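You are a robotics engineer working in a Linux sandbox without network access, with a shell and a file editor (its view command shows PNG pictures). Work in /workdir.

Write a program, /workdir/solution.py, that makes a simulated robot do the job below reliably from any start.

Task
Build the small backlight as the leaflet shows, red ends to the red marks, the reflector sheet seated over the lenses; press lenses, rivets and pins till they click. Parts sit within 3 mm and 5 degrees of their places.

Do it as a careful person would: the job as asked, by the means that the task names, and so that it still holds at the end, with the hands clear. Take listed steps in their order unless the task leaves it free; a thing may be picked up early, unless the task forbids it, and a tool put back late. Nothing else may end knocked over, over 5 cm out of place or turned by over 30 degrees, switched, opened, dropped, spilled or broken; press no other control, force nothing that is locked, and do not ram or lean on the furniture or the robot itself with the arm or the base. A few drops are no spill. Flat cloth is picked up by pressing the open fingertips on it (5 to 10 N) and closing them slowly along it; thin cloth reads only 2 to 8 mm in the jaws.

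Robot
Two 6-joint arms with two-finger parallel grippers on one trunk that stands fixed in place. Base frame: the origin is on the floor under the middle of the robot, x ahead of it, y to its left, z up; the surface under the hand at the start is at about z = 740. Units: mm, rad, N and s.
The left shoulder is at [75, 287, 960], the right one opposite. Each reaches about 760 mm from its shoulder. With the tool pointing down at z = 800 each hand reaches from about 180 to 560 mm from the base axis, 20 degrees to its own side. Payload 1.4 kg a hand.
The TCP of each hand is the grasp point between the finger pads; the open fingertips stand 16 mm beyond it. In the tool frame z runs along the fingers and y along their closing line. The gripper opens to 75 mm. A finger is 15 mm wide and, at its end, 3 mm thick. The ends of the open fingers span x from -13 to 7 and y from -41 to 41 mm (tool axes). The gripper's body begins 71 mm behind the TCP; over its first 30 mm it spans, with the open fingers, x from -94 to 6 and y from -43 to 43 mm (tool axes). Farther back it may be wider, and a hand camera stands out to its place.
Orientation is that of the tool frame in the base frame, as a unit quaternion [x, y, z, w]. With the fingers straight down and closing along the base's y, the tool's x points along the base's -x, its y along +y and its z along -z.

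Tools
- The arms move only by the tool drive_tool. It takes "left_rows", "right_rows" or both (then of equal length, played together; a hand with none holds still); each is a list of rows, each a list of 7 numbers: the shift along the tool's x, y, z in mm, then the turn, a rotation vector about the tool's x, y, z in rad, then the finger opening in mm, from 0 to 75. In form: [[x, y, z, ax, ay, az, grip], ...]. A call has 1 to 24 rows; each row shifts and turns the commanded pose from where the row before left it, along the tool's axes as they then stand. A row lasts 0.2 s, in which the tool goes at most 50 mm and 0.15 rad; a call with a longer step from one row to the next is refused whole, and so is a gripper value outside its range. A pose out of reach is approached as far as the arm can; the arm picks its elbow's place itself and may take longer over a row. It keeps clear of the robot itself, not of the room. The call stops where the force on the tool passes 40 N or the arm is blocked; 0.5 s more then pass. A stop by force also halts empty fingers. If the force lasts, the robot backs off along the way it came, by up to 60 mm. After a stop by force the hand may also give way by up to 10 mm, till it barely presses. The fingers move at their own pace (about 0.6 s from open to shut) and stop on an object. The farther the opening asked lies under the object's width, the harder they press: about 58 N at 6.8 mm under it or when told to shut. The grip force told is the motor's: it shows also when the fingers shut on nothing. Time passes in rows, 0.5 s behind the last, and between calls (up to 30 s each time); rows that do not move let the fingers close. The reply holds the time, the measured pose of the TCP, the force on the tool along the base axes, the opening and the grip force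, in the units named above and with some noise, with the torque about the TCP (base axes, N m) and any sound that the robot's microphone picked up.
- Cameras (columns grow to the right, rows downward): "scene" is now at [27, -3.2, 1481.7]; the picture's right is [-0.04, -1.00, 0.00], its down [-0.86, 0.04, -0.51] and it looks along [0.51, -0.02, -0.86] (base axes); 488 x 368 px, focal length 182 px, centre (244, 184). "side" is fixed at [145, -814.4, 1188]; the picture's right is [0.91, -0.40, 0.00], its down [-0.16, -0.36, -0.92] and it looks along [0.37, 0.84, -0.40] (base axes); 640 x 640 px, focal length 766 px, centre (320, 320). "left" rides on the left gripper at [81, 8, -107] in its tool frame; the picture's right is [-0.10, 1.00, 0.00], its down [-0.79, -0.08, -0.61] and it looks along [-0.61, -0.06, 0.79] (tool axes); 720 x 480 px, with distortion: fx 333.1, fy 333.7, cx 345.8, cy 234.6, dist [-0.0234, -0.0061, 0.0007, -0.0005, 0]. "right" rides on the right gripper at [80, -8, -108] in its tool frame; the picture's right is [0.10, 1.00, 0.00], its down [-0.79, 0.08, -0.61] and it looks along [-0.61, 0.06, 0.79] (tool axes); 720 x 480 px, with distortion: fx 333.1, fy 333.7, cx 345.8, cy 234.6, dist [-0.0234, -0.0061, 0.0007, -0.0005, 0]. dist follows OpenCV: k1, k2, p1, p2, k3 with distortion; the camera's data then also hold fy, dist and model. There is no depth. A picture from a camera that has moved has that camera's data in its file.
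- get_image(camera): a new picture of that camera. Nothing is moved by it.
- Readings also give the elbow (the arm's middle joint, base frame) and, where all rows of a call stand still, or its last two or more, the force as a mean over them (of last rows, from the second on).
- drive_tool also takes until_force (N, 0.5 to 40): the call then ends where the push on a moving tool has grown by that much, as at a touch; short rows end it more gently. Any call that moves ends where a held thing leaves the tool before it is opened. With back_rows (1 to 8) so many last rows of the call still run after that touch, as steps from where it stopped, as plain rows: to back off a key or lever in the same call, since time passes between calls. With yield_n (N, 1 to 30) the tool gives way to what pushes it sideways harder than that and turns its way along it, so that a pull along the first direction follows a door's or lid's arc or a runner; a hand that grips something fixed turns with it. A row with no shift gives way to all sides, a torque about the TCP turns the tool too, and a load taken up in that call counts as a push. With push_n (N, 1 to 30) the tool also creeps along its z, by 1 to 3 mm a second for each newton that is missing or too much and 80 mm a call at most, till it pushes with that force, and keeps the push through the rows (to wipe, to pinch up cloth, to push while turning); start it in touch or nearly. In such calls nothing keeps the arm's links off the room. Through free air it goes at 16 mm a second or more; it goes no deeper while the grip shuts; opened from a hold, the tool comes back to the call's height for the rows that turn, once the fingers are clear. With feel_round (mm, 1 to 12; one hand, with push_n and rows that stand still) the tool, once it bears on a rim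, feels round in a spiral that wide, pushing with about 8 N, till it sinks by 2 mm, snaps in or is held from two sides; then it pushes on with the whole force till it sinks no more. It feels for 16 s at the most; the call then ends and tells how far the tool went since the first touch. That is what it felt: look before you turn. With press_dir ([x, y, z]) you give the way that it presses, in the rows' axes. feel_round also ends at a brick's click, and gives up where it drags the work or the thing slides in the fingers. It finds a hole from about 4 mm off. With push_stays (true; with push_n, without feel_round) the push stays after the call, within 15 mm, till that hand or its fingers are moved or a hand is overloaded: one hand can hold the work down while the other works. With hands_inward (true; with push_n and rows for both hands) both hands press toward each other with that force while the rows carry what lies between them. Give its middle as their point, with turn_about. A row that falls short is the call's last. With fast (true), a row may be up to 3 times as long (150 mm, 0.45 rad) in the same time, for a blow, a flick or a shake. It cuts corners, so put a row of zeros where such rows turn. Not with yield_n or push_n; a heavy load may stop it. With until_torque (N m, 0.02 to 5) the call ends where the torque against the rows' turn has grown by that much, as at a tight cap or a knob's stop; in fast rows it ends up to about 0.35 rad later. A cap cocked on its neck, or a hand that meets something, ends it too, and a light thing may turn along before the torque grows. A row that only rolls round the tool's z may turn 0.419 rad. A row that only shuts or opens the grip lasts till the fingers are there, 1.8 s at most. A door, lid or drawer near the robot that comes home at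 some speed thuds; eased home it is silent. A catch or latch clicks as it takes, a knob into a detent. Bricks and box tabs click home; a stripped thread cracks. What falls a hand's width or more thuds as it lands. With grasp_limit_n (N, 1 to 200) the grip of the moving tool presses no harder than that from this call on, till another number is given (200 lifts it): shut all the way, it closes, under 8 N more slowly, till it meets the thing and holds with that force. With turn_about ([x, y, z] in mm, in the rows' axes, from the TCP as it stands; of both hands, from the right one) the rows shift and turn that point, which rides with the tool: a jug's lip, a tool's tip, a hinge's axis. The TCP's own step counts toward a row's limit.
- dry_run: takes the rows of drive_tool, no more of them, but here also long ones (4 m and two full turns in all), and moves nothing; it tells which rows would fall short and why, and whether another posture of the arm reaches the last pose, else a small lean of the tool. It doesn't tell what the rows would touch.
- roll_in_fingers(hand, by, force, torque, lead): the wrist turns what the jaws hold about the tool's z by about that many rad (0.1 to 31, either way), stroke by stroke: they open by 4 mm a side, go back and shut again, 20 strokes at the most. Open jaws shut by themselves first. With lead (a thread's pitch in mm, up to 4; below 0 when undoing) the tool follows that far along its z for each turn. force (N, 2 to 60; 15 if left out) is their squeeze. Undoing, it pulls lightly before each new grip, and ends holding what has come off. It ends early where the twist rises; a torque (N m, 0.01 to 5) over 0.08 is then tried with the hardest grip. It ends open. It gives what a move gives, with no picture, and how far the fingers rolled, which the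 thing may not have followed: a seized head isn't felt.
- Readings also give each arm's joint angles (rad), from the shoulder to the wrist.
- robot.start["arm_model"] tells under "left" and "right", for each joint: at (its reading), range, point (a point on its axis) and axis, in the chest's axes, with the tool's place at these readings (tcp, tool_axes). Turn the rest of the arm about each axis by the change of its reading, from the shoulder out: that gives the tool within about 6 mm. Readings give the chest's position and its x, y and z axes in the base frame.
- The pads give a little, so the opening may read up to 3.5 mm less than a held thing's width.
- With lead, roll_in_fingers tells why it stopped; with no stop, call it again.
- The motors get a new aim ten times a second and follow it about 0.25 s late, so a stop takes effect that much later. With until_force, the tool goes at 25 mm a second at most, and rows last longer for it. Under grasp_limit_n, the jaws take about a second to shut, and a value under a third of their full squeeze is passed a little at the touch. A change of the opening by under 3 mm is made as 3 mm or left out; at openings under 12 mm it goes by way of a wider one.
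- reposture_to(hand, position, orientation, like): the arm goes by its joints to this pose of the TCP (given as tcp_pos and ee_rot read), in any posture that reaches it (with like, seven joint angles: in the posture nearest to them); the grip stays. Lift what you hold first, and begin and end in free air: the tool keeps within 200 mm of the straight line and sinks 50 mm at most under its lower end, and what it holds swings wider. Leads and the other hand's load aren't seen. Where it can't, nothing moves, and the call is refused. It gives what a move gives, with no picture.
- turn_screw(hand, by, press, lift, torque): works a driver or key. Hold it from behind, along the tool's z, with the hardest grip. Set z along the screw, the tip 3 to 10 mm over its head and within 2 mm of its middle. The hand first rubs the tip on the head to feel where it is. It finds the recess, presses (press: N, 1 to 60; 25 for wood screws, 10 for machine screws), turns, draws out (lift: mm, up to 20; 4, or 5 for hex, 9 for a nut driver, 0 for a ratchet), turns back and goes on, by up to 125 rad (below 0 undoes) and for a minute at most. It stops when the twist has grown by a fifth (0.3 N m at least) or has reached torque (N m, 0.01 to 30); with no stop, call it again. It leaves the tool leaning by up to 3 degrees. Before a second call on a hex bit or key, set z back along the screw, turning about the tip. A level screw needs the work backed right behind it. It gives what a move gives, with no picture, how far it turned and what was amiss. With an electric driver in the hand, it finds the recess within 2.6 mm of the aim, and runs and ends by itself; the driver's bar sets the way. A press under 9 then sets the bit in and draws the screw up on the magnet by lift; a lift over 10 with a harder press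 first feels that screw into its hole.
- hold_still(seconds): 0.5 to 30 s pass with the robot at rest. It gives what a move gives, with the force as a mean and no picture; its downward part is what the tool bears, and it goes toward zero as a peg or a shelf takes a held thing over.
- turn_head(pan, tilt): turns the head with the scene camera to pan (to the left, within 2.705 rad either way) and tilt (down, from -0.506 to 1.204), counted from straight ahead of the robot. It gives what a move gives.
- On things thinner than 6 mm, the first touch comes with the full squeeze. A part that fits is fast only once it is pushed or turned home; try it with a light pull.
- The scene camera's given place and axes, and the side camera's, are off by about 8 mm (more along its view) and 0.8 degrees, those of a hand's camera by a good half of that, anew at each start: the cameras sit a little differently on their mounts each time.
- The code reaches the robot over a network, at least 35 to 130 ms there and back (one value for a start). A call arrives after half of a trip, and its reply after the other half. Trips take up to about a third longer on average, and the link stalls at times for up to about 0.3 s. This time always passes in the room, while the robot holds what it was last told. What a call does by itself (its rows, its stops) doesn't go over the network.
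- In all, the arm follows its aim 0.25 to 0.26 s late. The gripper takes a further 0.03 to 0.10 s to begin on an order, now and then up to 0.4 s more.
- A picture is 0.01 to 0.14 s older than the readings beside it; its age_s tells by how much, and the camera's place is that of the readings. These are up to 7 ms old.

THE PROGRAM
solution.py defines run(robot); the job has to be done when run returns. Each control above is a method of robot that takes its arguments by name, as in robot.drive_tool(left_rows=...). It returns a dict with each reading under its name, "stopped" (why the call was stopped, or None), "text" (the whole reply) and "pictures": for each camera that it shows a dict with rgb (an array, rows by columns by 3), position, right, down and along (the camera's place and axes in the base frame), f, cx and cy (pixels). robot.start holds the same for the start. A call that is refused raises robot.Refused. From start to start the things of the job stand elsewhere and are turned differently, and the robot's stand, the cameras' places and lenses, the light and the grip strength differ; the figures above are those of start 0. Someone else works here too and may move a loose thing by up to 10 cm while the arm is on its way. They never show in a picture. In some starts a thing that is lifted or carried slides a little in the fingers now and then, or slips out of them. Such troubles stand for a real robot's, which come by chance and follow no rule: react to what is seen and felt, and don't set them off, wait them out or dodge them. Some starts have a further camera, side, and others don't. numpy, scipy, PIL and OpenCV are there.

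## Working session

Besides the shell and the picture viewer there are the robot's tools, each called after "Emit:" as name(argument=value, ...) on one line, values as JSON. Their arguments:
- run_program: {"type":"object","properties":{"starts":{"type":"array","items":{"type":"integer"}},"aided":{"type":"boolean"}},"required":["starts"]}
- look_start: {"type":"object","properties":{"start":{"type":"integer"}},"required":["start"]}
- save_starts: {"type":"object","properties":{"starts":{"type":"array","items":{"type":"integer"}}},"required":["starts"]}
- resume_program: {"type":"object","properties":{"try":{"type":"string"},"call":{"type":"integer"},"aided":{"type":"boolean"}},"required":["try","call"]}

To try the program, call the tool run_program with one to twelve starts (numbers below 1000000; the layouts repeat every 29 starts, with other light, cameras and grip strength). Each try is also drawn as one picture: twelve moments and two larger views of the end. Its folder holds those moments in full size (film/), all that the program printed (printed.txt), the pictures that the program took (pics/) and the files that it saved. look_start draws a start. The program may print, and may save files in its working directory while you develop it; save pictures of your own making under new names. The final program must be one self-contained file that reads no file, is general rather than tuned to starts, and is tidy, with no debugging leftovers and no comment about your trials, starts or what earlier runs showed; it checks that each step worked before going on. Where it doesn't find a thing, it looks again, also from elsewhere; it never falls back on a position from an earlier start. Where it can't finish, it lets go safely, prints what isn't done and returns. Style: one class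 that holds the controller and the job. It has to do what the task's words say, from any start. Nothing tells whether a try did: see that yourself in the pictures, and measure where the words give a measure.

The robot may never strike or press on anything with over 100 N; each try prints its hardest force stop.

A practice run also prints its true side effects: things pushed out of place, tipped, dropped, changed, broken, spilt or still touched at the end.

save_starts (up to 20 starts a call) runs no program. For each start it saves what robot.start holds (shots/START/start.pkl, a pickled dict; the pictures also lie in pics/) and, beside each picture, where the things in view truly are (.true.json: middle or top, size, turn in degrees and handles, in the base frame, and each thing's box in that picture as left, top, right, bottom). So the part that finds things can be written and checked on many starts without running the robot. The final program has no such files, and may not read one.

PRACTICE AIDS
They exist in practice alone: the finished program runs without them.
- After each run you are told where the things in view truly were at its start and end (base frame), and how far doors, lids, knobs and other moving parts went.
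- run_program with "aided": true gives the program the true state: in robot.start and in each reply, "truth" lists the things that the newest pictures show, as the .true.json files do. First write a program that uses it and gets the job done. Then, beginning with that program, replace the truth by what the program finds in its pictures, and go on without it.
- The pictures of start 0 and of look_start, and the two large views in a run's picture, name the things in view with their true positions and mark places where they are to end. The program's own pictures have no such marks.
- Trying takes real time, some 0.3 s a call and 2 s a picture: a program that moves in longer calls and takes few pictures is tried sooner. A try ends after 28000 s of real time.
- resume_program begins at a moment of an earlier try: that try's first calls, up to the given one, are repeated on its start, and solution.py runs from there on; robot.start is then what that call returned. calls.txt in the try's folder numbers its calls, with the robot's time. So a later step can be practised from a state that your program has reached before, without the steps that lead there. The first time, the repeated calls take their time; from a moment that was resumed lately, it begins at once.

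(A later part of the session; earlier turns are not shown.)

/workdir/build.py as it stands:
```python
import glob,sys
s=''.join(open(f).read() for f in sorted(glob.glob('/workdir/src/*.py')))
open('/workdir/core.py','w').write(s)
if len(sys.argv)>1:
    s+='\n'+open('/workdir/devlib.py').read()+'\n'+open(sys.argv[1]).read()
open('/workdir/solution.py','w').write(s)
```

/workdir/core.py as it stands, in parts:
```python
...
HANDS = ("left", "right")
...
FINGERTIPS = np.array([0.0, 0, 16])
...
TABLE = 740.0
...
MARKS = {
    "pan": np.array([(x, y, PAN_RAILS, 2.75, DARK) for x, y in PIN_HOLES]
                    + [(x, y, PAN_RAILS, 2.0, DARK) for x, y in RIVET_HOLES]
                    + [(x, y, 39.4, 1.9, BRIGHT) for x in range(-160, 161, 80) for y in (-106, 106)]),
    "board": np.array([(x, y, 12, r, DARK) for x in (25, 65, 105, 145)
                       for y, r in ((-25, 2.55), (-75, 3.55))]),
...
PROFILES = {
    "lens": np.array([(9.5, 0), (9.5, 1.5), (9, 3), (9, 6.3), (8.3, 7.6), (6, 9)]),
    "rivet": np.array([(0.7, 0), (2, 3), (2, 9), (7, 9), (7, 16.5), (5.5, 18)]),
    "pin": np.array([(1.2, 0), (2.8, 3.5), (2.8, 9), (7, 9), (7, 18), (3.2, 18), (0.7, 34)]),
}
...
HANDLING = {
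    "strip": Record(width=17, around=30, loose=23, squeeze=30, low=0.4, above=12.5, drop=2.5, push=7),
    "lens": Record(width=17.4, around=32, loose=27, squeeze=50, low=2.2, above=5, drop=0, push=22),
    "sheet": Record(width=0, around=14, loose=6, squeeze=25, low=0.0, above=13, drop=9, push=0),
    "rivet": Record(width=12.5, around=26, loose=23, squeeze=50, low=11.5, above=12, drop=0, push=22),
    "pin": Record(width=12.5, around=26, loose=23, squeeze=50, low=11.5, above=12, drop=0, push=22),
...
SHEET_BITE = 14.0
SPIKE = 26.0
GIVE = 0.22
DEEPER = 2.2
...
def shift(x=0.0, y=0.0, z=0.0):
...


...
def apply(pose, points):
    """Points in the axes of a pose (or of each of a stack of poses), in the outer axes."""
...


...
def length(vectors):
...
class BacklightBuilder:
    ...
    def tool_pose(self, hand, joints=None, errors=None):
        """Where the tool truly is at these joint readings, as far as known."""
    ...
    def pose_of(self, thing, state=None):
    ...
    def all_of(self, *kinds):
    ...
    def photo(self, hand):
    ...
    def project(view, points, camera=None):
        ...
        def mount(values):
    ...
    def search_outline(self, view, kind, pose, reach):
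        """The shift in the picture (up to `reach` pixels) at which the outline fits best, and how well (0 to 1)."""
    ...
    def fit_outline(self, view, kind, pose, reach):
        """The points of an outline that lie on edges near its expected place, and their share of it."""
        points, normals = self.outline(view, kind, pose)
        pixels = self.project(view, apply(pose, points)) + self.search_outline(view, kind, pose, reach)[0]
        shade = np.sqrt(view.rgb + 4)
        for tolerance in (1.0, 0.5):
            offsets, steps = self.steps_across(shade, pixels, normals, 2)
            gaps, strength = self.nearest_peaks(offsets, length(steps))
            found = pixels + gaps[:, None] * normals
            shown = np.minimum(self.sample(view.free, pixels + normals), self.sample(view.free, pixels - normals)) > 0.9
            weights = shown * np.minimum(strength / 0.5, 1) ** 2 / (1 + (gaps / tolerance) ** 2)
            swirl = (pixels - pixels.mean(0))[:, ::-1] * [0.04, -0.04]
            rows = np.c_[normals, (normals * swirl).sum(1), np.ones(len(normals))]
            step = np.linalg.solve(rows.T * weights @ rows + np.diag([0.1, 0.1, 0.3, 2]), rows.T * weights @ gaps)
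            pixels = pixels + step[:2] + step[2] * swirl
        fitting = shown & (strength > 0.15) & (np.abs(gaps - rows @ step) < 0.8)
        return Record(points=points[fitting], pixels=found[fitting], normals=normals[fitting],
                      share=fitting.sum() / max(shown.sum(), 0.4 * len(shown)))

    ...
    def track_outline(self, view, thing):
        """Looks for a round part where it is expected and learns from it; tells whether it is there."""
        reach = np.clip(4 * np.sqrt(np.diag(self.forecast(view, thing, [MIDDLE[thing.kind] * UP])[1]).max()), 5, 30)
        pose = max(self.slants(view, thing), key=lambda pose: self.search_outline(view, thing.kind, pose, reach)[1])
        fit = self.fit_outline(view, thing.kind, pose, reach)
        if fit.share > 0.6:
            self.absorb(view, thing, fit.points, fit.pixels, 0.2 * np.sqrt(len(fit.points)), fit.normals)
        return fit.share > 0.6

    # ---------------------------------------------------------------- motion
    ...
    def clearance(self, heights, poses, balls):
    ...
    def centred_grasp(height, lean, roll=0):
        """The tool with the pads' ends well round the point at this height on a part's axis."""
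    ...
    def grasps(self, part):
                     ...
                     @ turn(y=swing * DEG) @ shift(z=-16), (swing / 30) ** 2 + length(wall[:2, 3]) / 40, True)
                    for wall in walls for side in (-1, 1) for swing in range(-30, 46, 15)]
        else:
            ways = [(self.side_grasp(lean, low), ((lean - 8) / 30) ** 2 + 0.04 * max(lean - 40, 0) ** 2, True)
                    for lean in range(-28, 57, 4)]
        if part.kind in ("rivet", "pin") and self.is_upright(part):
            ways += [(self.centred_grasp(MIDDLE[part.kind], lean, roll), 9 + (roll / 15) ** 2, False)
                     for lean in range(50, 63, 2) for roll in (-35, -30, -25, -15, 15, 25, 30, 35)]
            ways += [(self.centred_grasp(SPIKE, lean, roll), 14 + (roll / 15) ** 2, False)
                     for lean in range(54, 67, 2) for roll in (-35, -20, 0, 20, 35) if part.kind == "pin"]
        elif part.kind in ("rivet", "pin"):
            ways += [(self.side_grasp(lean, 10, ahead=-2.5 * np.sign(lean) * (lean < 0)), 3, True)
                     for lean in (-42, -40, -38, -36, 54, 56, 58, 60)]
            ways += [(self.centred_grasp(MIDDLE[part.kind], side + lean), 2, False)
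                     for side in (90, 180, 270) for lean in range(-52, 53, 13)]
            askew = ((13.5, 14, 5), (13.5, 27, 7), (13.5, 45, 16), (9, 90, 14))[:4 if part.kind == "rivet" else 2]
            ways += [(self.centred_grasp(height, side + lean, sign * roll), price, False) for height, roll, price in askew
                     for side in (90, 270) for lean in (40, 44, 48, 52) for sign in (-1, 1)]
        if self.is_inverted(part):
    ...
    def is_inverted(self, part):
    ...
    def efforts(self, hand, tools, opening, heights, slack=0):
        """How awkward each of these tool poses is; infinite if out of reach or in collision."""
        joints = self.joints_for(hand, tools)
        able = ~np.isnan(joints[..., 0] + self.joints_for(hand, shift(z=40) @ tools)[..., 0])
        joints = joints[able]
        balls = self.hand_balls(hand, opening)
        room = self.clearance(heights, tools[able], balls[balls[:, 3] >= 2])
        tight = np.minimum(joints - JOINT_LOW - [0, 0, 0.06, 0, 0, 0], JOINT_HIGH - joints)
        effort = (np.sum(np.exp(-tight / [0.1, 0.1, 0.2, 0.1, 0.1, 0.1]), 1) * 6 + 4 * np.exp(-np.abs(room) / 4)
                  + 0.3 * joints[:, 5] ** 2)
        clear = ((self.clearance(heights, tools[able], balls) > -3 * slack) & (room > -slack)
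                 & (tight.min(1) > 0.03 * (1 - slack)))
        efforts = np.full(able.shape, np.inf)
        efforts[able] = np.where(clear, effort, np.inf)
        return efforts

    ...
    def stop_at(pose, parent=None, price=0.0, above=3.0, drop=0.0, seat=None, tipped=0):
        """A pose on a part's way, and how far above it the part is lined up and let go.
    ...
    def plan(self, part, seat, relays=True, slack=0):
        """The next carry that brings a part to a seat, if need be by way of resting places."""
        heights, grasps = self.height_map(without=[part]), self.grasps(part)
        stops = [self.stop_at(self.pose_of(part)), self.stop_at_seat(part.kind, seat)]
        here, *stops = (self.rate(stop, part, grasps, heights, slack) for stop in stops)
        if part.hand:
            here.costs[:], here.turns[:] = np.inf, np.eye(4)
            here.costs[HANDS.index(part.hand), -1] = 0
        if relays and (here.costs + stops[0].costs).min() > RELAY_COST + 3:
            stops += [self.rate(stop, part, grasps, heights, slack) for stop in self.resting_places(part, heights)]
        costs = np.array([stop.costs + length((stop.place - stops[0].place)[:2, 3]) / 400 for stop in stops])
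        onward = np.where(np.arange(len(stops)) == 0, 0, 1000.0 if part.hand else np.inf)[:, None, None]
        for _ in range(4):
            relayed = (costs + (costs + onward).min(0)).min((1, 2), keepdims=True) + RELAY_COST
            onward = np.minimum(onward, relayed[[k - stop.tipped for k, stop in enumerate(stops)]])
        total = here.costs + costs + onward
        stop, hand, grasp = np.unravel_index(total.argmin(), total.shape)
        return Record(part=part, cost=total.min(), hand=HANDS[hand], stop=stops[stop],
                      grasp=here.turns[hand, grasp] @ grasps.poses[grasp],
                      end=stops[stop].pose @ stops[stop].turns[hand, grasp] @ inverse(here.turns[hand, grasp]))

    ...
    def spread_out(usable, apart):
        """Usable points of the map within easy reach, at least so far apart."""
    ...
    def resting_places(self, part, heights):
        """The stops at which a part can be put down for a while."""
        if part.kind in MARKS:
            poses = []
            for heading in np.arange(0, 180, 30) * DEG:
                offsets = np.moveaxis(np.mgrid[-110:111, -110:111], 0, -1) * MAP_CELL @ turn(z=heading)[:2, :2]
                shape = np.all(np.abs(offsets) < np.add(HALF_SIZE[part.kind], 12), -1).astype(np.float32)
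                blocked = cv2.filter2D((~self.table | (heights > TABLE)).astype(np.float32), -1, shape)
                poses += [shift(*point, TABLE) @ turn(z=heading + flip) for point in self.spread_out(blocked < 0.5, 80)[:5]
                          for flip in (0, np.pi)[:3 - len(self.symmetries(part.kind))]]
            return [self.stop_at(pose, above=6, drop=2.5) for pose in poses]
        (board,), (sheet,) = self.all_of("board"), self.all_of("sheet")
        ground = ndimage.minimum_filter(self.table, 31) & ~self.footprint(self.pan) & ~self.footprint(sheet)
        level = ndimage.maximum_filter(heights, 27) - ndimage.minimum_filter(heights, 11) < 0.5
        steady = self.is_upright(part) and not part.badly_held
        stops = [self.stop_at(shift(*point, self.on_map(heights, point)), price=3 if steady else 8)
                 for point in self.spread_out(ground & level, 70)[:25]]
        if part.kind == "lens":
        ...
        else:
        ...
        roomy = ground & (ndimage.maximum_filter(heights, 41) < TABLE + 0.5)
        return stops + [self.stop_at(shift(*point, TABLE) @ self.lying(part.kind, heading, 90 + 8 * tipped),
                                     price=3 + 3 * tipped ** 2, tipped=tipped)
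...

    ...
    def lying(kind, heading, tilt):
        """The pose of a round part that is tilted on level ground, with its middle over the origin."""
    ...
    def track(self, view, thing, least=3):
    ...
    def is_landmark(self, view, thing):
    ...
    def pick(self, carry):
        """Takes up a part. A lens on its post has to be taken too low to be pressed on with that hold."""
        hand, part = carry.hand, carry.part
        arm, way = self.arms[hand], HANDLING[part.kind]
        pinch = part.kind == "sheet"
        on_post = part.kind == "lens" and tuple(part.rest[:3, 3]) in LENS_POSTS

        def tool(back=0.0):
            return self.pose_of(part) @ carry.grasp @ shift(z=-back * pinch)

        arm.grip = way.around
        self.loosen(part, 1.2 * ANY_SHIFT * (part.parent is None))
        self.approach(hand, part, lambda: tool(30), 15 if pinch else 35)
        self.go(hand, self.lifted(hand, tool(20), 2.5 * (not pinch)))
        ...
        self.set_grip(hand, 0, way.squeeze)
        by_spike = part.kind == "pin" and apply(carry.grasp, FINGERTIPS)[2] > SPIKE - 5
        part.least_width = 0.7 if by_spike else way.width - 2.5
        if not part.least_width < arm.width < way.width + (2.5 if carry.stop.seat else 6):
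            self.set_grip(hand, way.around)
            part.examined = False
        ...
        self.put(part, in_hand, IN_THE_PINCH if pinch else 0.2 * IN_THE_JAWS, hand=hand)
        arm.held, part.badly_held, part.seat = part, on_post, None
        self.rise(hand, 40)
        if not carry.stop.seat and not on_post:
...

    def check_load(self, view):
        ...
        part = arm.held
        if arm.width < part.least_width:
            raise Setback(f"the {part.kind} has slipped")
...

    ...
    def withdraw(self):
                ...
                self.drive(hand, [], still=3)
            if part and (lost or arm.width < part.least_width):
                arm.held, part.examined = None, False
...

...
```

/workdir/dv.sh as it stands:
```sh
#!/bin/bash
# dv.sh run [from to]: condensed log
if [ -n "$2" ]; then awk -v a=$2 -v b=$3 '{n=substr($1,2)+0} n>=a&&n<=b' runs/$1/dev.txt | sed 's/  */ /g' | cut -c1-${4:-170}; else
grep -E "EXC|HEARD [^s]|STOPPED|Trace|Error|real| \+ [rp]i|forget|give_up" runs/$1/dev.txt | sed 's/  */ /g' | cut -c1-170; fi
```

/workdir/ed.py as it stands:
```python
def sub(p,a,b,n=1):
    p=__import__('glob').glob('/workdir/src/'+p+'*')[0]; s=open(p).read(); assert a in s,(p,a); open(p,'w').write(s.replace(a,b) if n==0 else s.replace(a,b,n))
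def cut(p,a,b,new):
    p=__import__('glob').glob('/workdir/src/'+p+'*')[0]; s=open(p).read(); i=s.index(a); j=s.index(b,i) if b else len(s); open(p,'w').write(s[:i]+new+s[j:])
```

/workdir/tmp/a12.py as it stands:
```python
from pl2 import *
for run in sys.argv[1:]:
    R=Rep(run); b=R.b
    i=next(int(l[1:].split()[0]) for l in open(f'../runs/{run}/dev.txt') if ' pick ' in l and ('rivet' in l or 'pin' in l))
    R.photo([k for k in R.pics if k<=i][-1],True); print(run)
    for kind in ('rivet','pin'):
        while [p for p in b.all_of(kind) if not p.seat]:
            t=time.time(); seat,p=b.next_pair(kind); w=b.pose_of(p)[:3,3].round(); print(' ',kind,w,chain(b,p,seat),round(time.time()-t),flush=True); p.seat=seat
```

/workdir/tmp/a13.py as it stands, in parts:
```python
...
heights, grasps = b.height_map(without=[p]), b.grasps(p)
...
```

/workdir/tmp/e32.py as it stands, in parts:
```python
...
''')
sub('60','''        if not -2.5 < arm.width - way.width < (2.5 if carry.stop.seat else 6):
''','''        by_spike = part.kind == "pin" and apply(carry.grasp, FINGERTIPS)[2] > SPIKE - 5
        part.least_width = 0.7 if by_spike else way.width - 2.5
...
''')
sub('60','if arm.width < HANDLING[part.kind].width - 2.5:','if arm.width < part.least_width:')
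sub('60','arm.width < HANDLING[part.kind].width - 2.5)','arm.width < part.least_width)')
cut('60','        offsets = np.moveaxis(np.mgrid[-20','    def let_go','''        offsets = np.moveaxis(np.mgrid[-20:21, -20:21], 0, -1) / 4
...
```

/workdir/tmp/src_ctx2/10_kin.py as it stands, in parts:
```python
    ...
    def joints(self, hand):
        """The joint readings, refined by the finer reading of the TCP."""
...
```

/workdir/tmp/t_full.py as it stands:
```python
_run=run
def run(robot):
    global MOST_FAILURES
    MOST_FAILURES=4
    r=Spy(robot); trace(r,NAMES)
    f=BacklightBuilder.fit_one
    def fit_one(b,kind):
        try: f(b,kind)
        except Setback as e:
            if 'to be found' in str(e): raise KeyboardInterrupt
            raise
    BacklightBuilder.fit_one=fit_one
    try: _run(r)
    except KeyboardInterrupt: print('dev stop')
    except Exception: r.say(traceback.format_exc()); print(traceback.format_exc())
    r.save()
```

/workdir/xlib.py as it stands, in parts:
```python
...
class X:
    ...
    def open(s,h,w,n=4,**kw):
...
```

View /workdir/tmp/m.png

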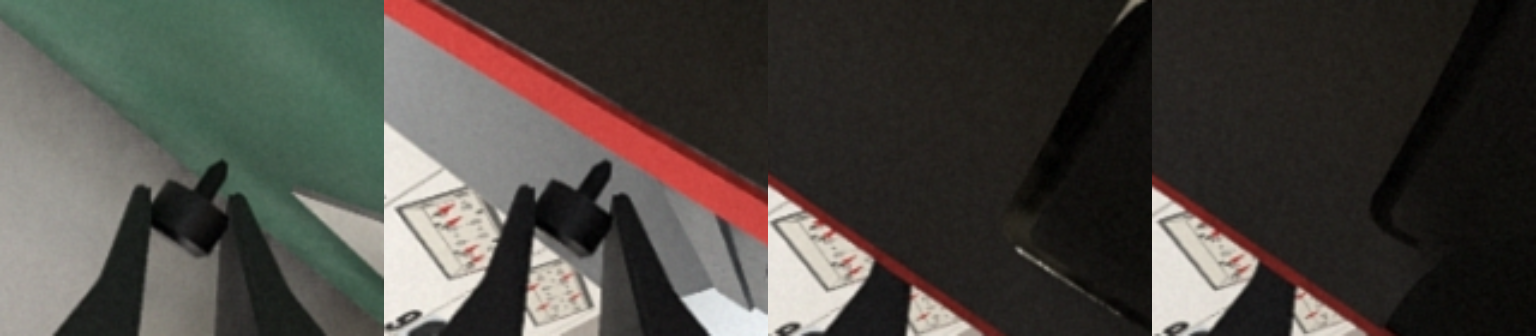

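```bash
cd /workdir/tmp && cat > a14.py <<'E'
from pl2 import *
out={}
for run in sys.argv[1:]:
    R=Rep(run); b=R.b
    for l in open(f'../runs/{run}/dev.txt'):
        if ' load w' in l or "('rivet'" in l or "('pin'" in l or "('lens'" in l:
            i=int(l[1:].split()[0]); v=R.photo(i,True); p=b.arms[v.hand].held
            if ' load w' not in l:
                T=b.tool_pose(v.hand); p=min([t for t in b.all_of(*PROFILES) if f"('{t.kind}'" in l and not t.seat],key=lambda t:length((b.pose_of(t)-T)[:2,3]))
                for t in b.all_of(*MARKS): b.is_landmark(v,t) and b.track(v,t)
            if p is None or p.kind in MARKS or (p.kind=='lens' and p.hand): continue
            P=b.pose_of(p); m=b.search_outline(v,p.kind,P,10)[1]; s=b.fit_outline(v,p.kind,P,10).share
            out.setdefault((p.kind,bool(p.hand)),[]).append((round(float(m),2),round(float(s),2),run[4:],i))
for k,o in out.items(): print(k,len(o),np.median([x[0] for x in o]),sorted(o)[:7])
E
PYTHONPATH=$PYTHONPATH:. python3 a14.py 023_start118 022_start96 022_start104 > o1.txt & PYTHONPATH=$PYTHONPATH:. python3 a14.py 022_start100 020_start101 022_start89 >o2.txt; wait; cat o1.txt o2.txt | sed 's/start//g'
```

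```text
('rivet', False) 30 0.855 [(0.07, 0.21, '104', 602), (0.07, 0.22, '104', 606), (0.08, 0.33, '104', 604), (0.12, 0.38, '104', 608), (0.25, 0.32, '104', 466), (0.56, 0.46, '104', 689), (0.65, 0.6, '104', 687)]
('rivet', True) 40 0.74 [(0.1, 0.27, '118', 77), (0.19, 0.24, '118', 98), (0.19, 0.4, '118', 120), (0.5, 0.78, '104', 629), (0.52, 0.5, '104', 642), (0.52, 0.88, '104', 667), (0.53, 0.97, '104', 539)]
('lens', False) 64 0.875 [(0.59, 0.62, '96', 437), (0.63, 0.6, '96', 334), (0.65, 0.61, '96', 263), (0.68, 0.79, '104', 191), (0.69, 0.71, '96', 297), (0.69, 0.77, '104', 260), (0.7, 0.77, '104', 224)]
('pin', False) 14 0.87 [(0.35, 0.36, '96', 960), (0.45, 0.46, '96', 1007), (0.5, 0.76, '96', 1050), (0.57, 0.76, '96', 1052), (0.8, 0.89, '96', 984), (0.84, 0.95, '96', 935), (0.87, 0.8, '96', 1029)]
('pin', True) 11 0.61 [(0.56, 0.86, '96', 859), (0.58, 0.69, '96', 1015), (0.59, 0.86, '96', 989), (0.61, 0.83, '96', 857), (0.61, 0.87, '96', 1017), (0.61, 1.0, '96', 1039), (0.69, 0.88, '96', 991)]
('lens', False) 97 0.82 [(0.5, 0.72, '89', 350), (0.59, 0.71, '89', 237), (0.6, 0.64, '89', 310), (0.61, 0.76, '89', 161), (0.61, 0.78, '89', 123), (0.63, 0.72, '89', 199), (0.63, 0.79, '101', 181)]
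('rivet', False) 36 0.89 [(0.02, 0.0, '100', 436), (0.03, 0.0, '100', 438), (0.03, 0.0, '100', 442), (0.04, 0.04, '100', 440), (0.34, 0.45, '100', 484), (0.65, 0.72, '100', 561), (0.7, 1.0, '89', 535)]
('rivet', True) 34 0.795 [(0.4, 0.49, '89', 541), (0.47, 0.59, '89', 489), (0.61, 0.91, '100', 533), (0.64, 0.97, '100', 531), (0.68, 0.73, '101', 550), (0.68, 1.0, '100', 547), (0.69, 1.0, '101', 479)]
('pin', False) 16 0.815 [(0.6, 0.75, '100', 590), (0.63, 0.76, '101', 649), (0.65, 0.86, '100', 610), (0.69, 0.92, '101', 667), (0.77, 0.85, '101', 647), (0.79, 0.81, '101', 610), (0.79, 0.89, '101', 665)]
('pin', True) 16 0.745 [(0.52, 0.85, '101', 658), (0.54, 0.86, '101', 639), (0.55, 0.82, '101', 637), (0.57, 0.74, '101', 656), (0.58, 0.87, '101', 595), (0.63, 0.89, '100', 615), (0.7, 0.91, '101', 577)]
```

```bash
cd /workdir && cat > tmp/e34.py <<'E'
import sys; sys.path.insert(0,'/workdir')
from ed import *
sub('35','''        pixels = self.project(view, apply(pose, points)) + self.search_outline(view, kind, pose, reach)[0]
''','''        aside, merit = self.search_outline(view, kind, pose, reach)
        pixels = self.project(view, apply(pose, points)) + aside
''')
sub('35','normals=normals[fitting],\n','normals=normals[fitting], merit=merit,\n')
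sub('35','''        if fit.share > 0.6:
''','''        there = fit.share > 0.5 and fit.share * fit.merit > 0.29
        if there:
''')
sub('35','        return fit.share > 0.6\n','        return there\n')
sub('45','''            ways += [(self.centred_grasp(SPIKE, lean, roll), 14 + (roll / 15) ** 2, False)
                     for lean in range(54, 67, 2) for roll in (-35, -20, 0, 20, 35) if part.kind == "pin"]
''','''            ways += [(self.centred_grasp(16, lean, roll), 24, False) for lean in range(48, 59, 2) for roll in (-45, 45)]
''')
sub('00','SPIKE = 26.0\n','')
sub('60','''        by_spike = part.kind == "pin" and apply(carry.grasp, FINGERTIPS)[2] > SPIKE - 5
        part.least_width = 0.7 if by_spike else way.width - 2.5
        if not part.least_width < arm.width < way.width + (2.5 if carry.stop.seat else 6):
''','''        if not -2.5 < arm.width - way.width < (2.5 if carry.stop.seat else 6):
''')
sub('60','if arm.width < part.least_width:','if arm.width < HANDLING[part.kind].width - 2.5:')
sub('60','arm.width < part.least_width)','arm.width < HANDLING[part.kind].width - 2.5)')
sub('60','''        """Takes up a part. A lens on its post has to be taken too low to be pressed on with that hold."""
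''','''        """Takes up a part.

        A lens on its post has to be taken too low to be pressed on with that hold.
        Fingers that come at a pin askew open wider on one side, to pass its spike.
        """
''')
sub('60','''
        def tool(back=0.0):
            return self.pose_of(part) @ carry.grasp @ shift(z=-back * pinch)

        arm.grip = way.around
''','''        wider = 5 * carry.grasp[2, 1] * (part.kind == "pin")

        def tool(back=0.0):
            return self.pose_of(part) @ carry.grasp @ shift(0, wider, -back * pinch)

        arm.grip = way.around + 2 * abs(wider)
''')
sub('60','part, on_post, None\n','part, on_post or not carry.final, None\n')
sub('45','hand=HANDS[hand], stop=stops[stop],\n','hand=HANDS[hand], stop=stops[stop], final=grasps.final[grasp],\n')
sub('45','''                  + 0.3 * joints[:, 5] ** 2)
''','''                  + 0.3 * joints[:, 5] ** 2 + 5 * (self.clearance(heights, tools[able], sight) < 0))
''')
sub('45','''        tight = np.minimum(joints''','''        sight = np.linspace([*self.arms[hand].mount[:3, 3], 2], [*FINGERTIPS, 9], 25)[:-6]
        tight = np.minimum(joints''')
cut('45','        return stops + [self.stop_at(shift(*point, TABLE) @ self.lying',None,'''        stops += [self.stop_at(shift(*point, TABLE) @ self.lying(part.kind, heading, 90 + 8 * tipped),
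                               price=3 + 3 * tipped ** 2, tipped=tipped)
                  for point in self.spread_out(roomy, 130)[:5] for heading in range(0, 360, 45)
                  for tipped in range(3 if self.is_inverted(part) else 1)]
        return stops + [self.stop_at(shift(z=16) @ stop.pose, price=80) for stop in stops[-12:] if part.hand]

''')
E
python3 tmp/e34.py; sed -i '/least_width/d; /^    for t in b.things:$/d' devlib.py; cd tmp; PYTHONPATH=$PYTHONPATH:. python3 a12.py 022_start100 | tail -4; PYTHONPATH=$PYTHONPATH:. python3 a13.py | sed -n 1,6p
```

```text
  pin [ 701. -168.  740.] r5/L44/r0/p44 0
  pin [ 720. -278.  740.] r7/L44/r0/p44 0
  pin [ 766. -122.  740.] r41/L62/r45/p62>[329. -11.]t0 l0/L8/r0/p8 1
  pin [ 778. -281.  740.] r39/L65/r-45/p65>[ 351. -145.]t0 l1/L24/r0/p24 1
[[-0.25 -0.65 -0.72 10.85]
 [-0.5   0.72 -0.49  6.28]
 [ 0.83  0.23 -0.5  19.36]
 [ 0.    0.    0.    1.  ]]
81 [np.float64(8.4), np.float64(3.0), np.float64(13.2), np.float64(3.0), np.float64(2.7), np.float64(2.0), np.float64(2.8), np.float64(7.2), np.float64(2.6), np.float64(1.6), np.float64(1.8), np.float64(2.7), np.float64(2.8), np.float64(2.8), np.float64(1.6), np.float64(2.1), np.float64(2.5), np.float64(2.1), np.float64(5.7), np.float64(8.3), np.float64(5.3), np.float64(5.0), np.float64(46.4), np.float64(40.5), np.float64(40.5), np.float64(41.8), np.float64(49.1), np.float64(42.4), np.float64(40.4), np.float64(40.1), np.float64(40.5)]
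[   9.   10.   10.    8.    8.  -31.  -47.  -63.  -89. -122. -152. -187. -216. -241. -260. -257. -272. -256. -204. -200. -189. -173. -150. -123.  -98.  -86.  -77.  -57.  -47.  -37.  -25.  -13.   -1.
```

```bash
cd /workdir
python3 build.py tmp/t_full.py
```

```text
(no output)
```

Emit:
run_program(starts=[158,91,94,109], aided=true)

```text
start 158: the program ran to its end; ended at 1242 s after 819 calls; force stops 0; side effects: none; picture: runs/025_start158/film.png
truly, at the start (base frame, mm): small backlight pan middle [442.0, 201.0, 759.0], turned 90.0 degrees; short backlight strip middle [505.0, -123.0, 765.0], turned 0.0 degrees; short backlight strip middle [505.0, -173.0, 765.0], turned 0.0 degrees; small reflector sheet middle [495.0, 532.0, 753.0], turned -1.0 degrees; clip-on lens middle [360.0, -230.0, 765.0], turned -90.0 degrees; clip-on lens middle [402.0, -230.0, 765.0], turned -90.0 degrees; clip-on lens middle [444.0, -230.0, 765.0], turned -90.0 degrees; clip-on lens middle [486.0, -230.0, 765.0], turned -90.0 degrees; clip-on lens middle [360.0, -280.0, 765.0], turned -90.0 degrees; clip-on lens middle [402.0, -280.0, 765.0], turned -90.0 degrees; clip-on lens middle [444.0, -280.0, 765.0], turned -90.0 degrees; clip-on lens middle [486.0, -280.0, 765.0], turned -90.0 degrees; push rivet middle [437.0, -30.0, 749.0], turned -35.0 degrees; push rivet middle [604.0, 81.0, 749.0], turned 172.0 degrees; push rivet middle [646.0, -63.0, 749.0], turned -88.0 degrees; push rivet middle [394.0, -33.0, 749.0], turned -103.0 degrees
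truly, at the end (base frame, mm): small backlight pan middle [442.0, 201.0, 759.0], turned 90.0 degrees; short backlight strip middle [476.0, 203.0, 751.0], turned 90.0 degrees; short backlight strip middle [408.0, 202.0, 751.0], turned 90.0 degrees; small reflector sheet middle [443.0, 204.0, 765.0], turned -90.0 degrees; clip-on lens middle [476.0, 168.0, 755.0], turned -36.0 degrees; clip-on lens middle [476.0, 238.0, 755.0], turned -29.0 degrees; clip-on lens middle [408.0, 167.0, 755.0], turned -59.0 degrees; clip-on lens middle [476.0, 100.0, 755.0], turned -41.0 degrees; clip-on lens middle [475.0, 306.0, 755.0], turned 1.0 degrees; clip-on lens middle [408.0, 305.0, 755.0], turned -31.0 degrees; clip-on lens middle [408.0, 237.0, 755.0], turned -79.0 degrees; clip-on lens middle [409.0, 99.0, 755.0], turned -50.0 degrees; push rivet middle [501.0, 273.0, 753.0], turned 6.0 degrees; push rivet middle [383.0, 272.0, 753.0], turned 166.0 degrees; push rivet middle [383.0, 132.0, 753.0], turned -15.0 degrees; push rivet middle [501.0, 133.0, 753.0], turned -87.0 degrees
Setback: out of the left arm's reach
Setback: the rivet did not come into the jaws
Setback: the pin did not come into the jaws
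Setback: the pin did not come into the jaws
Setback: no hand can bring a pin to its place
Setback: no hand can bring a pin to its place
Setback: no hand can bring a pin to its place
Stopped because no hand can bring a pin to its place. Not fitted: 2 x pin

start 91: the program ran to its end; ended at 901 s after 585 calls; force stops 0; side effects: none; picture: runs/025_start91/film.png
truly, at the start (base frame, mm): small backlight pan middle [500.0, 187.0, 759.0], turned -90.0 degrees; short backlight strip middle [514.0, -78.0, 765.0], turned 1.0 degrees; short backlight strip middle [515.0, -128.0, 765.0], turned 1.0 degrees; small reflector sheet middle [508.0, 552.0, 753.0], turned -4.0 degrees; clip-on lens middle [370.0, -187.0, 765.0], turned -89.0 degrees; clip-on lens middle [412.0, -187.0, 765.0], turned -89.0 degrees; clip-on lens middle [454.0, -186.0, 765.0], turned -89.0 degrees; clip-on lens middle [496.0, -185.0, 765.0], turned -89.0 degrees; clip-on lens middle [371.0, -237.0, 765.0], turned -89.0 degrees; clip-on lens middle [413.0, -237.0, 765.0], turned -89.0 degrees; clip-on lens middle [455.0, -236.0, 765.0], turned -89.0 degrees; clip-on lens middle [497.0, -235.0, 765.0], turned -89.0 degrees; push rivet middle [352.0, -8.0, 749.0], turned 53.0 degrees; push rivet middle [464.0, -296.0, 749.0], turned -23.0 degrees; push rivet middle [767.0, -123.0, 749.0], turned -1.0 degrees; push rivet middle [432.0, -30.0, 749.0], turned -83.0 degrees
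truly, at the end (base frame, mm): small backlight pan middle [500.0, 187.0, 759.0], turned -90.0 degrees; short backlight strip middle [534.0, 185.0, 751.0], turned -90.0 degrees; short backlight strip middle [466.0, 185.0, 751.0], turned -90.0 degrees; small reflector sheet middle [498.0, 186.0, 764.0], turned -90.0 degrees; clip-on lens middle [534.0, 82.0, 755.0], turned -61.0 degrees; clip-on lens middle [534.0, 150.0, 755.0], turned -40.0 degrees; clip-on lens middle [535.0, 288.0, 755.0], turned -40.0 degrees; clip-on lens middle [465.0, 82.0, 755.0], turned -61.0 degrees; clip-on lens middle [534.0, 220.0, 755.0], turned -40.0 degrees; clip-on lens middle [466.0, 220.0, 755.0], turned -41.0 degrees; clip-on lens middle [466.0, 288.0, 755.0], turned -60.0 degrees; clip-on lens middle [465.0, 150.0, 755.0], turned -61.0 degrees; push rivet middle [558.0, 115.0, 753.0], turned 84.0 degrees; push rivet middle [440.0, 116.0, 753.0], turned 31.0 degrees; push rivet middle [773.0, -118.0, 746.0], turned -64.0 degrees; push rivet middle [559.0, 255.0, 753.0], turned -55.0 degrees
Setback: the rivet did not come into the jaws
Setback: no hand can bring a rivet to its place
Setback: no hand can bring a rivet to its place
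Setback: no hand can bring a rivet to its place
Setback: no hand can bring a rivet to its place
Stopped because no hand can bring a rivet to its place. Not fitted: 1 x rivet, 4 x pin

start 94: the program ran to its end; ended at 1076 s after 689 calls; force stops 0; side effects: none; picture: runs/025_start94/film.png
truly, at the start (base frame, mm): small backlight pan middle [523.0, 289.0, 759.0], turned -89.0 degrees; short backlight strip middle [505.0, 27.0, 765.0], turned 0.0 degrees; short backlight strip middle [505.0, -23.0, 765.0], turned 0.0 degrees; small reflector sheet middle [506.0, 698.0, 753.0], turned -67.0 degrees; clip-on lens middle [360.0, -80.0, 765.0], turned -90.0 degrees; clip-on lens middle [402.0, -80.0, 765.0], turned -90.0 degrees; clip-on lens middle [444.0, -80.0, 765.0], turned -90.0 degrees; clip-on lens middle [486.0, -80.0, 765.0], turned -90.0 degrees; clip-on lens middle [360.0, -130.0, 765.0], turned -90.0 degrees; clip-on lens middle [402.0, -130.0, 765.0], turned -90.0 degrees; clip-on lens middle [444.0, -130.0, 765.0], turned -90.0 degrees; clip-on lens middle [486.0, -130.0, 765.0], turned -90.0 degrees; push rivet middle [456.0, -219.0, 749.0], turned -152.0 degrees; push rivet middle [762.0, -116.0, 749.0], turned 11.0 degrees; push rivet middle [661.0, 273.0, 749.0], turned -129.0 degrees; push rivet middle [532.0, 73.0, 749.0], turned 114.0 degrees
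truly, at the end (base frame, mm): small backlight pan middle [519.0, 289.0, 759.0], turned -89.0 degrees; short backlight strip middle [553.0, 288.0, 751.0], turned -89.0 degrees; short backlight strip middle [485.0, 286.0, 751.0], turned -88.0 degrees; small reflector sheet middle [518.0, 287.0, 764.0], turned -89.0 degrees; clip-on lens middle [556.0, 185.0, 755.0], turned -49.0 degrees; clip-on lens middle [551.0, 391.0, 755.0], turned -29.0 degrees; clip-on lens middle [552.0, 323.0, 755.0], turned -39.0 degrees; clip-on lens middle [483.0, 389.0, 755.0], turned -48.0 degrees; clip-on lens middle [554.0, 253.0, 755.0], turned -28.0 degrees; clip-on lens middle [488.0, 183.0, 755.0], turned -59.0 degrees; clip-on lens middle [486.0, 251.0, 755.0], turned -39.0 degrees; clip-on lens middle [485.0, 321.0, 755.0], turned -38.0 degrees; push rivet middle [577.0, 359.0, 753.0], turned -64.0 degrees; push rivet middle [459.0, 356.0, 753.0], turned 52.0 degrees; push rivet middle [462.0, 216.0, 753.0], turned 179.0 degrees; push rivet middle [580.0, 219.0, 753.0], turned 124.0 degrees
Setback: stopped in row 5 (left hand): the held thing left the tool; the commanded pose is now the measured one
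The backlight is built.

start 109: the program ran to its end; ended at 1154 s after 743 calls; force stops 0; side effects: none; picture: runs/025_start109/film.png
truly, at the start (base frame, mm): small backlight pan middle [522.0, 158.0, 759.0], turned -84.0 degrees; short backlight strip middle [505.0, -123.0, 765.0], turned 0.0 degrees; short backlight strip middle [505.0, -173.0, 765.0], turned 0.0 degrees; small reflector sheet middle [580.0, 540.0, 753.0], turned 20.0 degrees; clip-on lens middle [360.0, -230.0, 765.0], turned -90.0 degrees; clip-on lens middle [402.0, -230.0, 765.0], turned -90.0 degrees; clip-on lens middle [444.0, -230.0, 765.0], turned -90.0 degrees; clip-on lens middle [486.0, -230.0, 765.0], turned -90.0 degrees; clip-on lens middle [360.0, -280.0, 765.0], turned -90.0 degrees; clip-on lens middle [402.0, -280.0, 765.0], turned -90.0 degrees; clip-on lens middle [444.0, -280.0, 765.0], turned -90.0 degrees; clip-on lens middle [486.0, -280.0, 765.0], turned -90.0 degrees; push rivet middle [351.0, 18.0, 749.0], turned -30.0 degrees; push rivet middle [315.0, -172.0, 749.0], turned 100.0 degrees; push rivet middle [471.0, -428.0, 749.0], turned 49.0 degrees; push rivet middle [715.0, -166.0, 747.0], turned -131.0 degrees
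truly, at the end (base frame, mm): small backlight pan middle [521.0, 158.0, 759.0], turned -84.0 degrees; short backlight strip middle [556.0, 160.0, 751.0], turned -84.0 degrees; short backlight strip middle [488.0, 153.0, 751.0], turned -84.0 degrees; small reflector sheet middle [523.0, 158.0, 764.0], turned -84.0 degrees; clip-on lens middle [565.0, 58.0, 755.0], turned -44.0 degrees; clip-on lens middle [559.0, 126.0, 755.0], turned -36.0 degrees; clip-on lens middle [546.0, 263.0, 755.0], turned -64.0 degrees; clip-on lens middle [498.0, 51.0, 755.0], turned -75.0 degrees; clip-on lens middle [552.0, 195.0, 755.0], turned -44.0 degrees; clip-on lens middle [478.0, 256.0, 755.0], turned -55.0 degrees; clip-on lens middle [484.0, 188.0, 755.0], turned -15.0 degrees; clip-on lens middle [491.0, 118.0, 755.0], turned -54.0 degrees; push rivet middle [587.0, 93.0, 753.0], turned -9.0 degrees; push rivet middle [573.0, 232.0, 753.0], turned 157.0 degrees; push rivet middle [470.0, 81.0, 753.0], turned 105.0 degrees; push rivet middle [456.0, 221.0, 753.0], turned -7.0 degrees
Setback: stopped in row 5 (left hand): the held thing left the tool; the commanded pose is now the measured one
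The backlight is built.
```

```bash
cd /workdir; cat > exc.sh <<'E'
#!/bin/bash
# exc.sh RUN [before] [max]: context of setbacks
grep -a -B${2:-12} -m${3:-4} "EXC" runs/$1/dev.txt | tr -s ' ' | sed 's/\[ /[/g;s/ \]/]/g' | cut -c1-140
E
chmod +x exc.sh; ./exc.sh 025_start158 12 4; echo; ./exc.sh 025_start91 14 1
```

```text
[433 674s] deliver left sheet#10[533.6 529.6 779.4]y150t0 cost6.7 lean52 -> (0.0, 0.0, 11.0)
[435 679s] look left pan#9:3/0.64/d0.8
[435 679s] load w 0.0 [-0.53 1.31 0.09 -2.23 -0.4 0.63] sheet#10:8/0.31/d5.1
[436 680s] mv [354.6 240.5 782.8] miss [-2. 0.2 -2.3] F [0.01 -0.2 0.02] w 0.0
[437 680s] look left 
[437 680s] load w 0.0 [-0.48 1.29 -0.19 -2.3 -0.26 0.65] sheet#10:9/0.14/d0.4
[438 682s] mv [354.8 240.4 780.7] miss [1. 0.3 1.2] F [-0.58 -0.87 0.14] w 0.0
[439 683s] mv [354.8 240.4 780.7] miss [-0.4 0.5 -1.3] F [0.35 -0.49 1.76] w 0.0
[440 684s] mv [354.8 240.4 777.2] miss [-0.9 0.2 -0.6] F [-0.08 0.15 1.77] w 0.0
[441 685s] mv [354.8 240.4 775.2] miss [-0.4 -0.2 0.1] F [-0.3 1.7 -0.1] w 0.0
[441 685s] let_go left [0. 0. 11.] pan#9[443.4 202.6 740.]y90t0
[442 686s] grip (6,) 6.0 [356.4 239.6 776.7]
[442 686s] EXC RuntimeError("out of the left arm's reach")
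--
[642 943s] mv [330.8 -9.5 786.6] miss [-0.1 0.1 -2.3] F [-0.22 -0.27 -1.27] w 23.4
[642 943s] pick left rivet#22[329. -11. 740.]y50t0 cost0.3 lean4 -> (70.0, 59.0, 3.5)
[644 946s] look left ('rivet', False) sheet#10:3/0.31/d1.0 pin#29:62/0.31/d0.9
[644 946s] inspect rivet#22[329. -11. 740.]y50t0 ['left']
[646 948s] look left ('rivet', False) pan#9:3/0.16/d0.9 sheet#10:7/0.45/d0.8
[648 951s] look left ('rivet', True) pan#9:5/0.23/d0.3 sheet#10:7/0.60/d0.3 rivet#22:48/0.44/d4.5
[650 954s] look left sheet#10:3/0.55/d1.7
[651 956s] mv [325.9 -10.8 753.3] miss [0.8 -0.5 1.7] F [-0.25 -0.07 0.89] w 26.5
[652 956s] look left ('rivet', False) sheet#10:3/0.62/d0.7 pin#29:67/0.41/d0.6
[653 957s] mv [325.9 -10.7 750.8] miss [-0.6 0.5 -0.3] F [0.91 -0.73 0.19] w 26.5
[654 958s] grip (0, 50) 0.0 [324.4 -10.6 754.3]
[655 960s] grip (26,) 26.0 [323.9 -9.6 752.2]
[655 960s] EXC RuntimeError('the rivet did not come into the jaws')
--
[765 1128s] inspect pin#27[779.9 -282.2 740.]y-3t0 ['right']
[767 1131s] look right ('pin', True) pin#29:71/0.33/d1.4 pin#27:70/0.35/d0.4
[769 1134s] look right pin#29:67/0.35/d2.3
[770 1137s] mv [783.4 -281.6 759.9] miss [-0.8 0.1 0.7] F [-6.93 0.6 2.6] w 33.3
[771 1137s] look right ('pin', True) pin#27:69/0.52/d1.8
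[772 1139s] mv [785.9 -283.6 757.] miss [0.7 -0.5 1.1] F [-6.32 -0.11 2.05] w 33.3
[773 1140s] mv [785.9 -283.6 757.] miss [0.6 -0.8 0.9] F [-3.92 0.26 1.4] w 33.3
[774 1141s] mv [785.9 -283.6 757.] miss [0.5 0. 1.] F [2.89 0.02 -0.05] w 33.3
[775 1142s] mv [785.9 -283.6 757.] miss [0.6 0. 1.1] F [1.4 0.18 0.38] w 33.3
[776 1144s] mv [785.9 -283.6 757.] miss [0.8 0.4 1.7] F [-1.21 -0.04 0.42] w 33.3
[777 1144s] grip (0, 50) 0.0 [785.5 -283.2 756.]
[778 1146s] grip (26,) 26.0 [785.1 -283.4 755.5]
[778 1146s] EXC RuntimeError('the pin did not come into the jaws')
--
[791 1172s] pick right pin#29[767.4 -122.6 740.]y-1t0 cost42.1 lean63 -> [353. -75. 740.]
[793 1177s] look right ('pin', False) pin#31:58/0.22/d1.4 pin#31:68/0.27/d0.6
[793 1177s] inspect pin#29[767.4 -122.6 740.]y-1t0 ['right']
[795 1181s] look right ('pin', True) pin#31:61/0.29/d4.5 pin#29:70/0.36/d1.1
[797 1184s] look right 
[798 1187s] mv [770.1 -119.9 759.3] miss [-0.6 0.2 1.9] F [-0.45 0.1 1.28] w 33.0
[799 1187s] look right ('pin', True) pin#29:67/0.45/d3.0
[800 1188s] mv [773.9 -121.2 756.2] miss [0.6 -0.2 0.9] F [2.28 0.71 -0.23] w 33.0
[801 1189s] mv [773.9 -121.2 756.2] miss [0.8 0.6 0.6] F [-0.47 -0.15 0.84] w 33.0
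[802 1190s] mv [773.9 -121.2 756.2] miss [0.8 0.6 0.6] F [0.79 0.32 0.26] w 33.0
[803 1192s] grip (0, 50) 0.0 [774. -120.7 756.5]
[804 1192s] grip (26,) 26.0 [773.4 -120.6 755.3]
[804 1192s] EXC RuntimeError('the pin did not come into the jaws')

[549 808s] mv [441.9 118.2 751.6] miss [-0.1 -0.8 3.9] F [-4.7 -6.7 5.4] w 12.2
[549 808s] let_go right [70. -59. 3.5] pan#9[499.3 186.4 740.]y-90t0
[550 809s] grip (23,) 23.5 [443.7 118.8 754.9]
[551 811s] mv [443.5 119. 789.9] miss [0.7 -0.6 -2.8] F [-0.06 0.17 -1.32] w 23.5
[551 811s] fit_one rivet
[551 811s] pick right rivet#22[767.5 -121. 740.]y-1t0 cost37.0 lean62 -> [359. 195. 740.]
[553 814s] look right ('rivet', True) pin#28:80/0.24/d1.3 rivet#22:41/0.21/d0.3
[554 817s] mv [768.3 -117.7 757.3] miss [-0.3 1.9 1.7] F [-2.08 -0.5 1.48] w 26.2
[555 817s] look right ('rivet', True) rivet#22:71/0.37/d1.5
[556 818s] mv [771. -118.9 754.4] miss [0.4 0.8 1.7] F [-6.42 -1.79 2.19] w 26.2
[557 820s] mv [771. -118.9 754.4] miss [0.5 0.2 1.7] F [0.09 0.51 0.45] w 26.2
[558 821s] mv [771. -118.9 754.4] miss [0.2 -0.2 0.8] F [-4.49 -0.49 2.4] w 26.2
[559 822s] grip (0, 50) 0.0 [772.4 -119.4 757.3]
[560 823s] grip (26,) 25.8 [771.9 -119.3 755.5]
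[560 823s] EXC RuntimeError('the rivet did not come into the jaws')
```

```bash
cd /workdir && ./dv.sh 025_start158 442 475 130 | grep -v " mv "| head -14; echo; ./dv.sh 025_start158 590 642 140 | grep -v " mv "; python3 att.py 025_start158 025_start91 025_start94 025_start109 | grep -a "start\||.*|"; for r in 025_start94 025_start109; do grep -a -B6 -A16 -m1 "EXC" runs/$r/dev.txt | tr -s ' ' | cut -c1-130; echo; done
```

```text
[442 686s] grip (6,) 6.0 [356.4 239.6 776.7]
[442 686s] EXC RuntimeError("out of the left arm's reach")
[442 686s] withdraw
[443 687s] take_stock
[446 694s] inspect sheet#10[443.4 202.6 751. ]y90t0
[448 699s] look left ('sheet', False) pan#9:9/0.12/d0.3 rivet#24:68/0.41/d0.1 rivet#25:54/0.41/d0.1
[450 701s] look left ('sheet', False) pan#9:10/0.14/d0.8 rivet#22:54/0.84/d0.6
[452 705s] look left ('sheet', False) pan#9:8/0.21/d1.4
[452 705s] find_large sheet#10[443.2 202.6 751. ]y90t0 rec
[452 705s] inspect sheet#10[851. 403. 740.]y22t0
[454 709s] look left ('sheet', False)
[456 711s] look left ('sheet', False)
[458 713s] look left ('sheet', False)
[458 713s] inspect sheet#10[523. 427. 767.3]y114t0

[598 891s] look left pan#9:7/0.26/d1.1 sheet#10:10/0.87/d0.3
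[598 891s] load w 12.5 [0. 0. 0. 0. 0. 0.]
[624 918s] look left pan#9:8/0.25/d0.3 sheet#10:11/0.80/d0.3
[624 918s] load w 12.5 [0. 0. 0. 0. 0. 0.]
[635 930s] deliver left rivet#22[383.7 272.7 774.3]y170t0 cost16.3 lean12 -> [329. -11. 740.]
[637 936s] look left 
[637 936s] load w 12.5 [0. 0. 0. 0. 0. 0.]
[640 940s] let_go left [329. -11. 740.] None
[641 941s] grip (23,) 23.4 [330.7 -9.4 751.6]
[642 943s] pick left rivet#22[329. -11. 740.]y50t0 cost0.3 lean4 -> (70.0, 59.0, 3.5)
025_start158
  558 r l 12  | 3.8/-1 -1.6/-0 -2.4/5 -3.6/12 -4.5/19 -5.1/21 -5.3/22 -2.2/4 | 3.8/1 -1.3/0 -2.6/4 -3.8/11 -5.0/21 -5.4/21 -5.7/23 -2.7/7 | 3.6/1 -1.6/1 -2.5/4 -3.9/12 -5.0/20 -5.7/24 -6.2/26 -6.4/28 -2.4/1 | 3.5/0 -1.4/0 -2.7/4 -3.8/12 -4.9/2
  680 r l 28  | 5.6/10 4.6/24 6.0/11 | 5.5/12 | 4.0/0 -0.3/6* -2.3/19 -1.1/6
  739 p r 48  | 6.6/2 5.0/12 | 6.4/4 3.8/14 6.2/5 | 5.5/6 0.6/13* -4.4/19 1.3/-3
025_start91
025_start94
  576 p l 32  | 5.3/5 3.1/15 5.0/3 | 5.3/3 3.4/15 5.4/2 | 5.1/3 1.1/9* -3.9/9 -0.3/-7
025_start109
[81 219s] mv [492.8 27.7 766.2] miss [ 0. 0.2 -0.3] F [-0.74 0.09 0.69] w 30.2
[82 219s] look left ('strip', True) board#11:6/0.08/d1.2 strip#13:3/0.28/d0.1 lens#20:80/0.35/d0.1 pin#24:76/0.38/d0.1 rivet#28:70
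[83 221s] mv [492.9 27.7 763.7] miss [ 0.2 -0.3 -0.5] F [ 1.68 -1.29 0.59] w 30.2
[84 222s] mv [492.9 27.7 761.5] miss [ 0.1 -0.6 0.6] F [ 0.19 -0.09 0.4 ] w 30.2
[85 223s] grip (0, 30) 16.8 [492.8 27.3 761.5]
[85 226s] STOPPED stopped in row 5 (left hand): the held thing left the tool; the commanded pose is now the measured one
[86 226s] EXC RuntimeError('stopped in row 5 (left hand): the held thing left the tool; the commanded pose is now the measured one
[86 226s] withdraw
[88 228s] grip (20,) 19.9 [493.5 27.2 801.6]
[88 228s] take_stock
[90 233s] find_large strip#12[506.1 27.9 740. ]y0t0 rec
[90 233s] inspect strip#12[511. 35. 755.4]y-2t0
[92 241s] look left ('strip', True) pan#9:3/0.31/d0.3 board#11:4/0.09/d0.3 strip#13:5/0.14/d0.2 lens#14:64/0.38/d0.2 lens#15:52/0.
[92 241s] fit_one strip
[92 241s] pick left strip#12[502.1 29.7 762.2]y-2t1 cost2.3 lean15 -> (0.0, 34.0, 8.0)
[94 245s] look left ('strip', True) board#11:7/0.08/d1.5 strip#13:4/0.31/d0.2 lens#18:88/0.22/d0.2 lens#20:62/0.24/d0.0 lens#21:66
[95 247s] mv [488.8 30. 766.3] miss [-0.1 0.8 1.2] F [0.01 0.25 1.35] w 30.0
[96 247s] look left ('strip', True) board#11:5/0.09/d1.0 strip#13:3/0.23/d0.1 lens#20:70/0.31/d0.1 pin#24:77/0.45/d0.1 rivet#28:69
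[97 249s] mv [488.8 30. 763.8] miss [ 0.2 0.7 -1. ] F [ 1.62 -1.32 -0.27] w 30.0
[98 250s] mv [488.8 30. 763.8] miss [-0.5 0.1 -0. ] F [ 1.38 -1.08 -1.32] w 30.0
[99 252s] mv [488.8 30. 761.6] miss [ 1.1 -0.1 2.4] F [0.22 0. 0.83] w 30.0
[100 253s] grip (0, 30) 17.0 [490. 28.9 763.8]
[101 255s] mv [490. 28.9 803.8] miss [-0. -0.6 -1.1] F [ 0.35 -0.78 -2.1 ] w 17.0

[120 261s] mv [318.1 73.9 743.8] miss [-0.1 1. -0.4] F [-0.39 -0.17 1.17] w 29.9
[121 261s] look left ('strip', True) pan#9:3/0.12/d1.2 strip#13:4/0.14/d0.2
[122 262s] mv [318.1 73.8 741.4] miss [-0.5 -0. 0.5] F [-2.1 2.12 1.82] w 29.9
[123 264s] mv [318.1 73.8 739.2] miss [-0.4 -0.4 2.3] F [-0.97 0.25 3.87] w 29.9
[124 265s] grip (0, 30) 16.8 [317.7 73.9 741.5]
[124 267s] STOPPED stopped in row 5 (left hand): the held thing left the tool; the commanded pose is now the measured one
[125 267s] EXC RuntimeError('stopped in row 5 (left hand): the held thing left the tool; the commanded pose is now the measured on
[125 267s] withdraw
[126 269s] mv [317.6 74.6 814.6] miss [0.1 0.3 0.1] F [ 0.59 -1.12 -1.45] w 0.0
[128 271s] grip (20,) 20.0 [317.5 74.9 814.8]
[128 271s] take_stock
[130 276s] find_large strip#13[317.7 87.9 740. ]y0t0 rec
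[130 276s] inspect strip#13[319. 83. 740.]y92t0
[132 284s] look right ('strip', True) pan#9:5/0.15/d0.8 rivet#25:70/0.21/d0.0 strip#13:6/0.08/d2.6
[132 284s] fit_one strip
[132 284s] pick left strip#13[319.2 85.6 740. ]y91t0 cost3.0 lean0 -> (0.0, -34.0, 8.0)
[135 294s] look left ('strip', True) pan#9:3/0.20/d0.6 rivet#25:70/0.17/d0.1 strip#13:6/0.11/d0.4
[136 296s] mv [319.6 25.3 742.7] miss [ 0.3 -1. 0.9] F [0.07 0.19 1.2 ] w 29.9
[137 296s] look left ('strip', True) strip#13:5/0.23/d0.5
[138 298s] mv [319.6 25.2 740.2] miss [-0.1 -0.5 0.1] F [-1.06 1.97 1.7 ] w 29.9
[139 299s] mv [319.6 25.2 738. ] miss [0.4 0.3 1.7] F [ 0.51 -0.65 5.72] w 29.9
[140 300s] grip (0, 30) 17.0 [320. 25.8 739.7]
[141 302s] mv [320. 25.8 779.7] miss [ 0.4 0.1 -1.8] F [-0.57 0.6 -1.75] w 17.0
```

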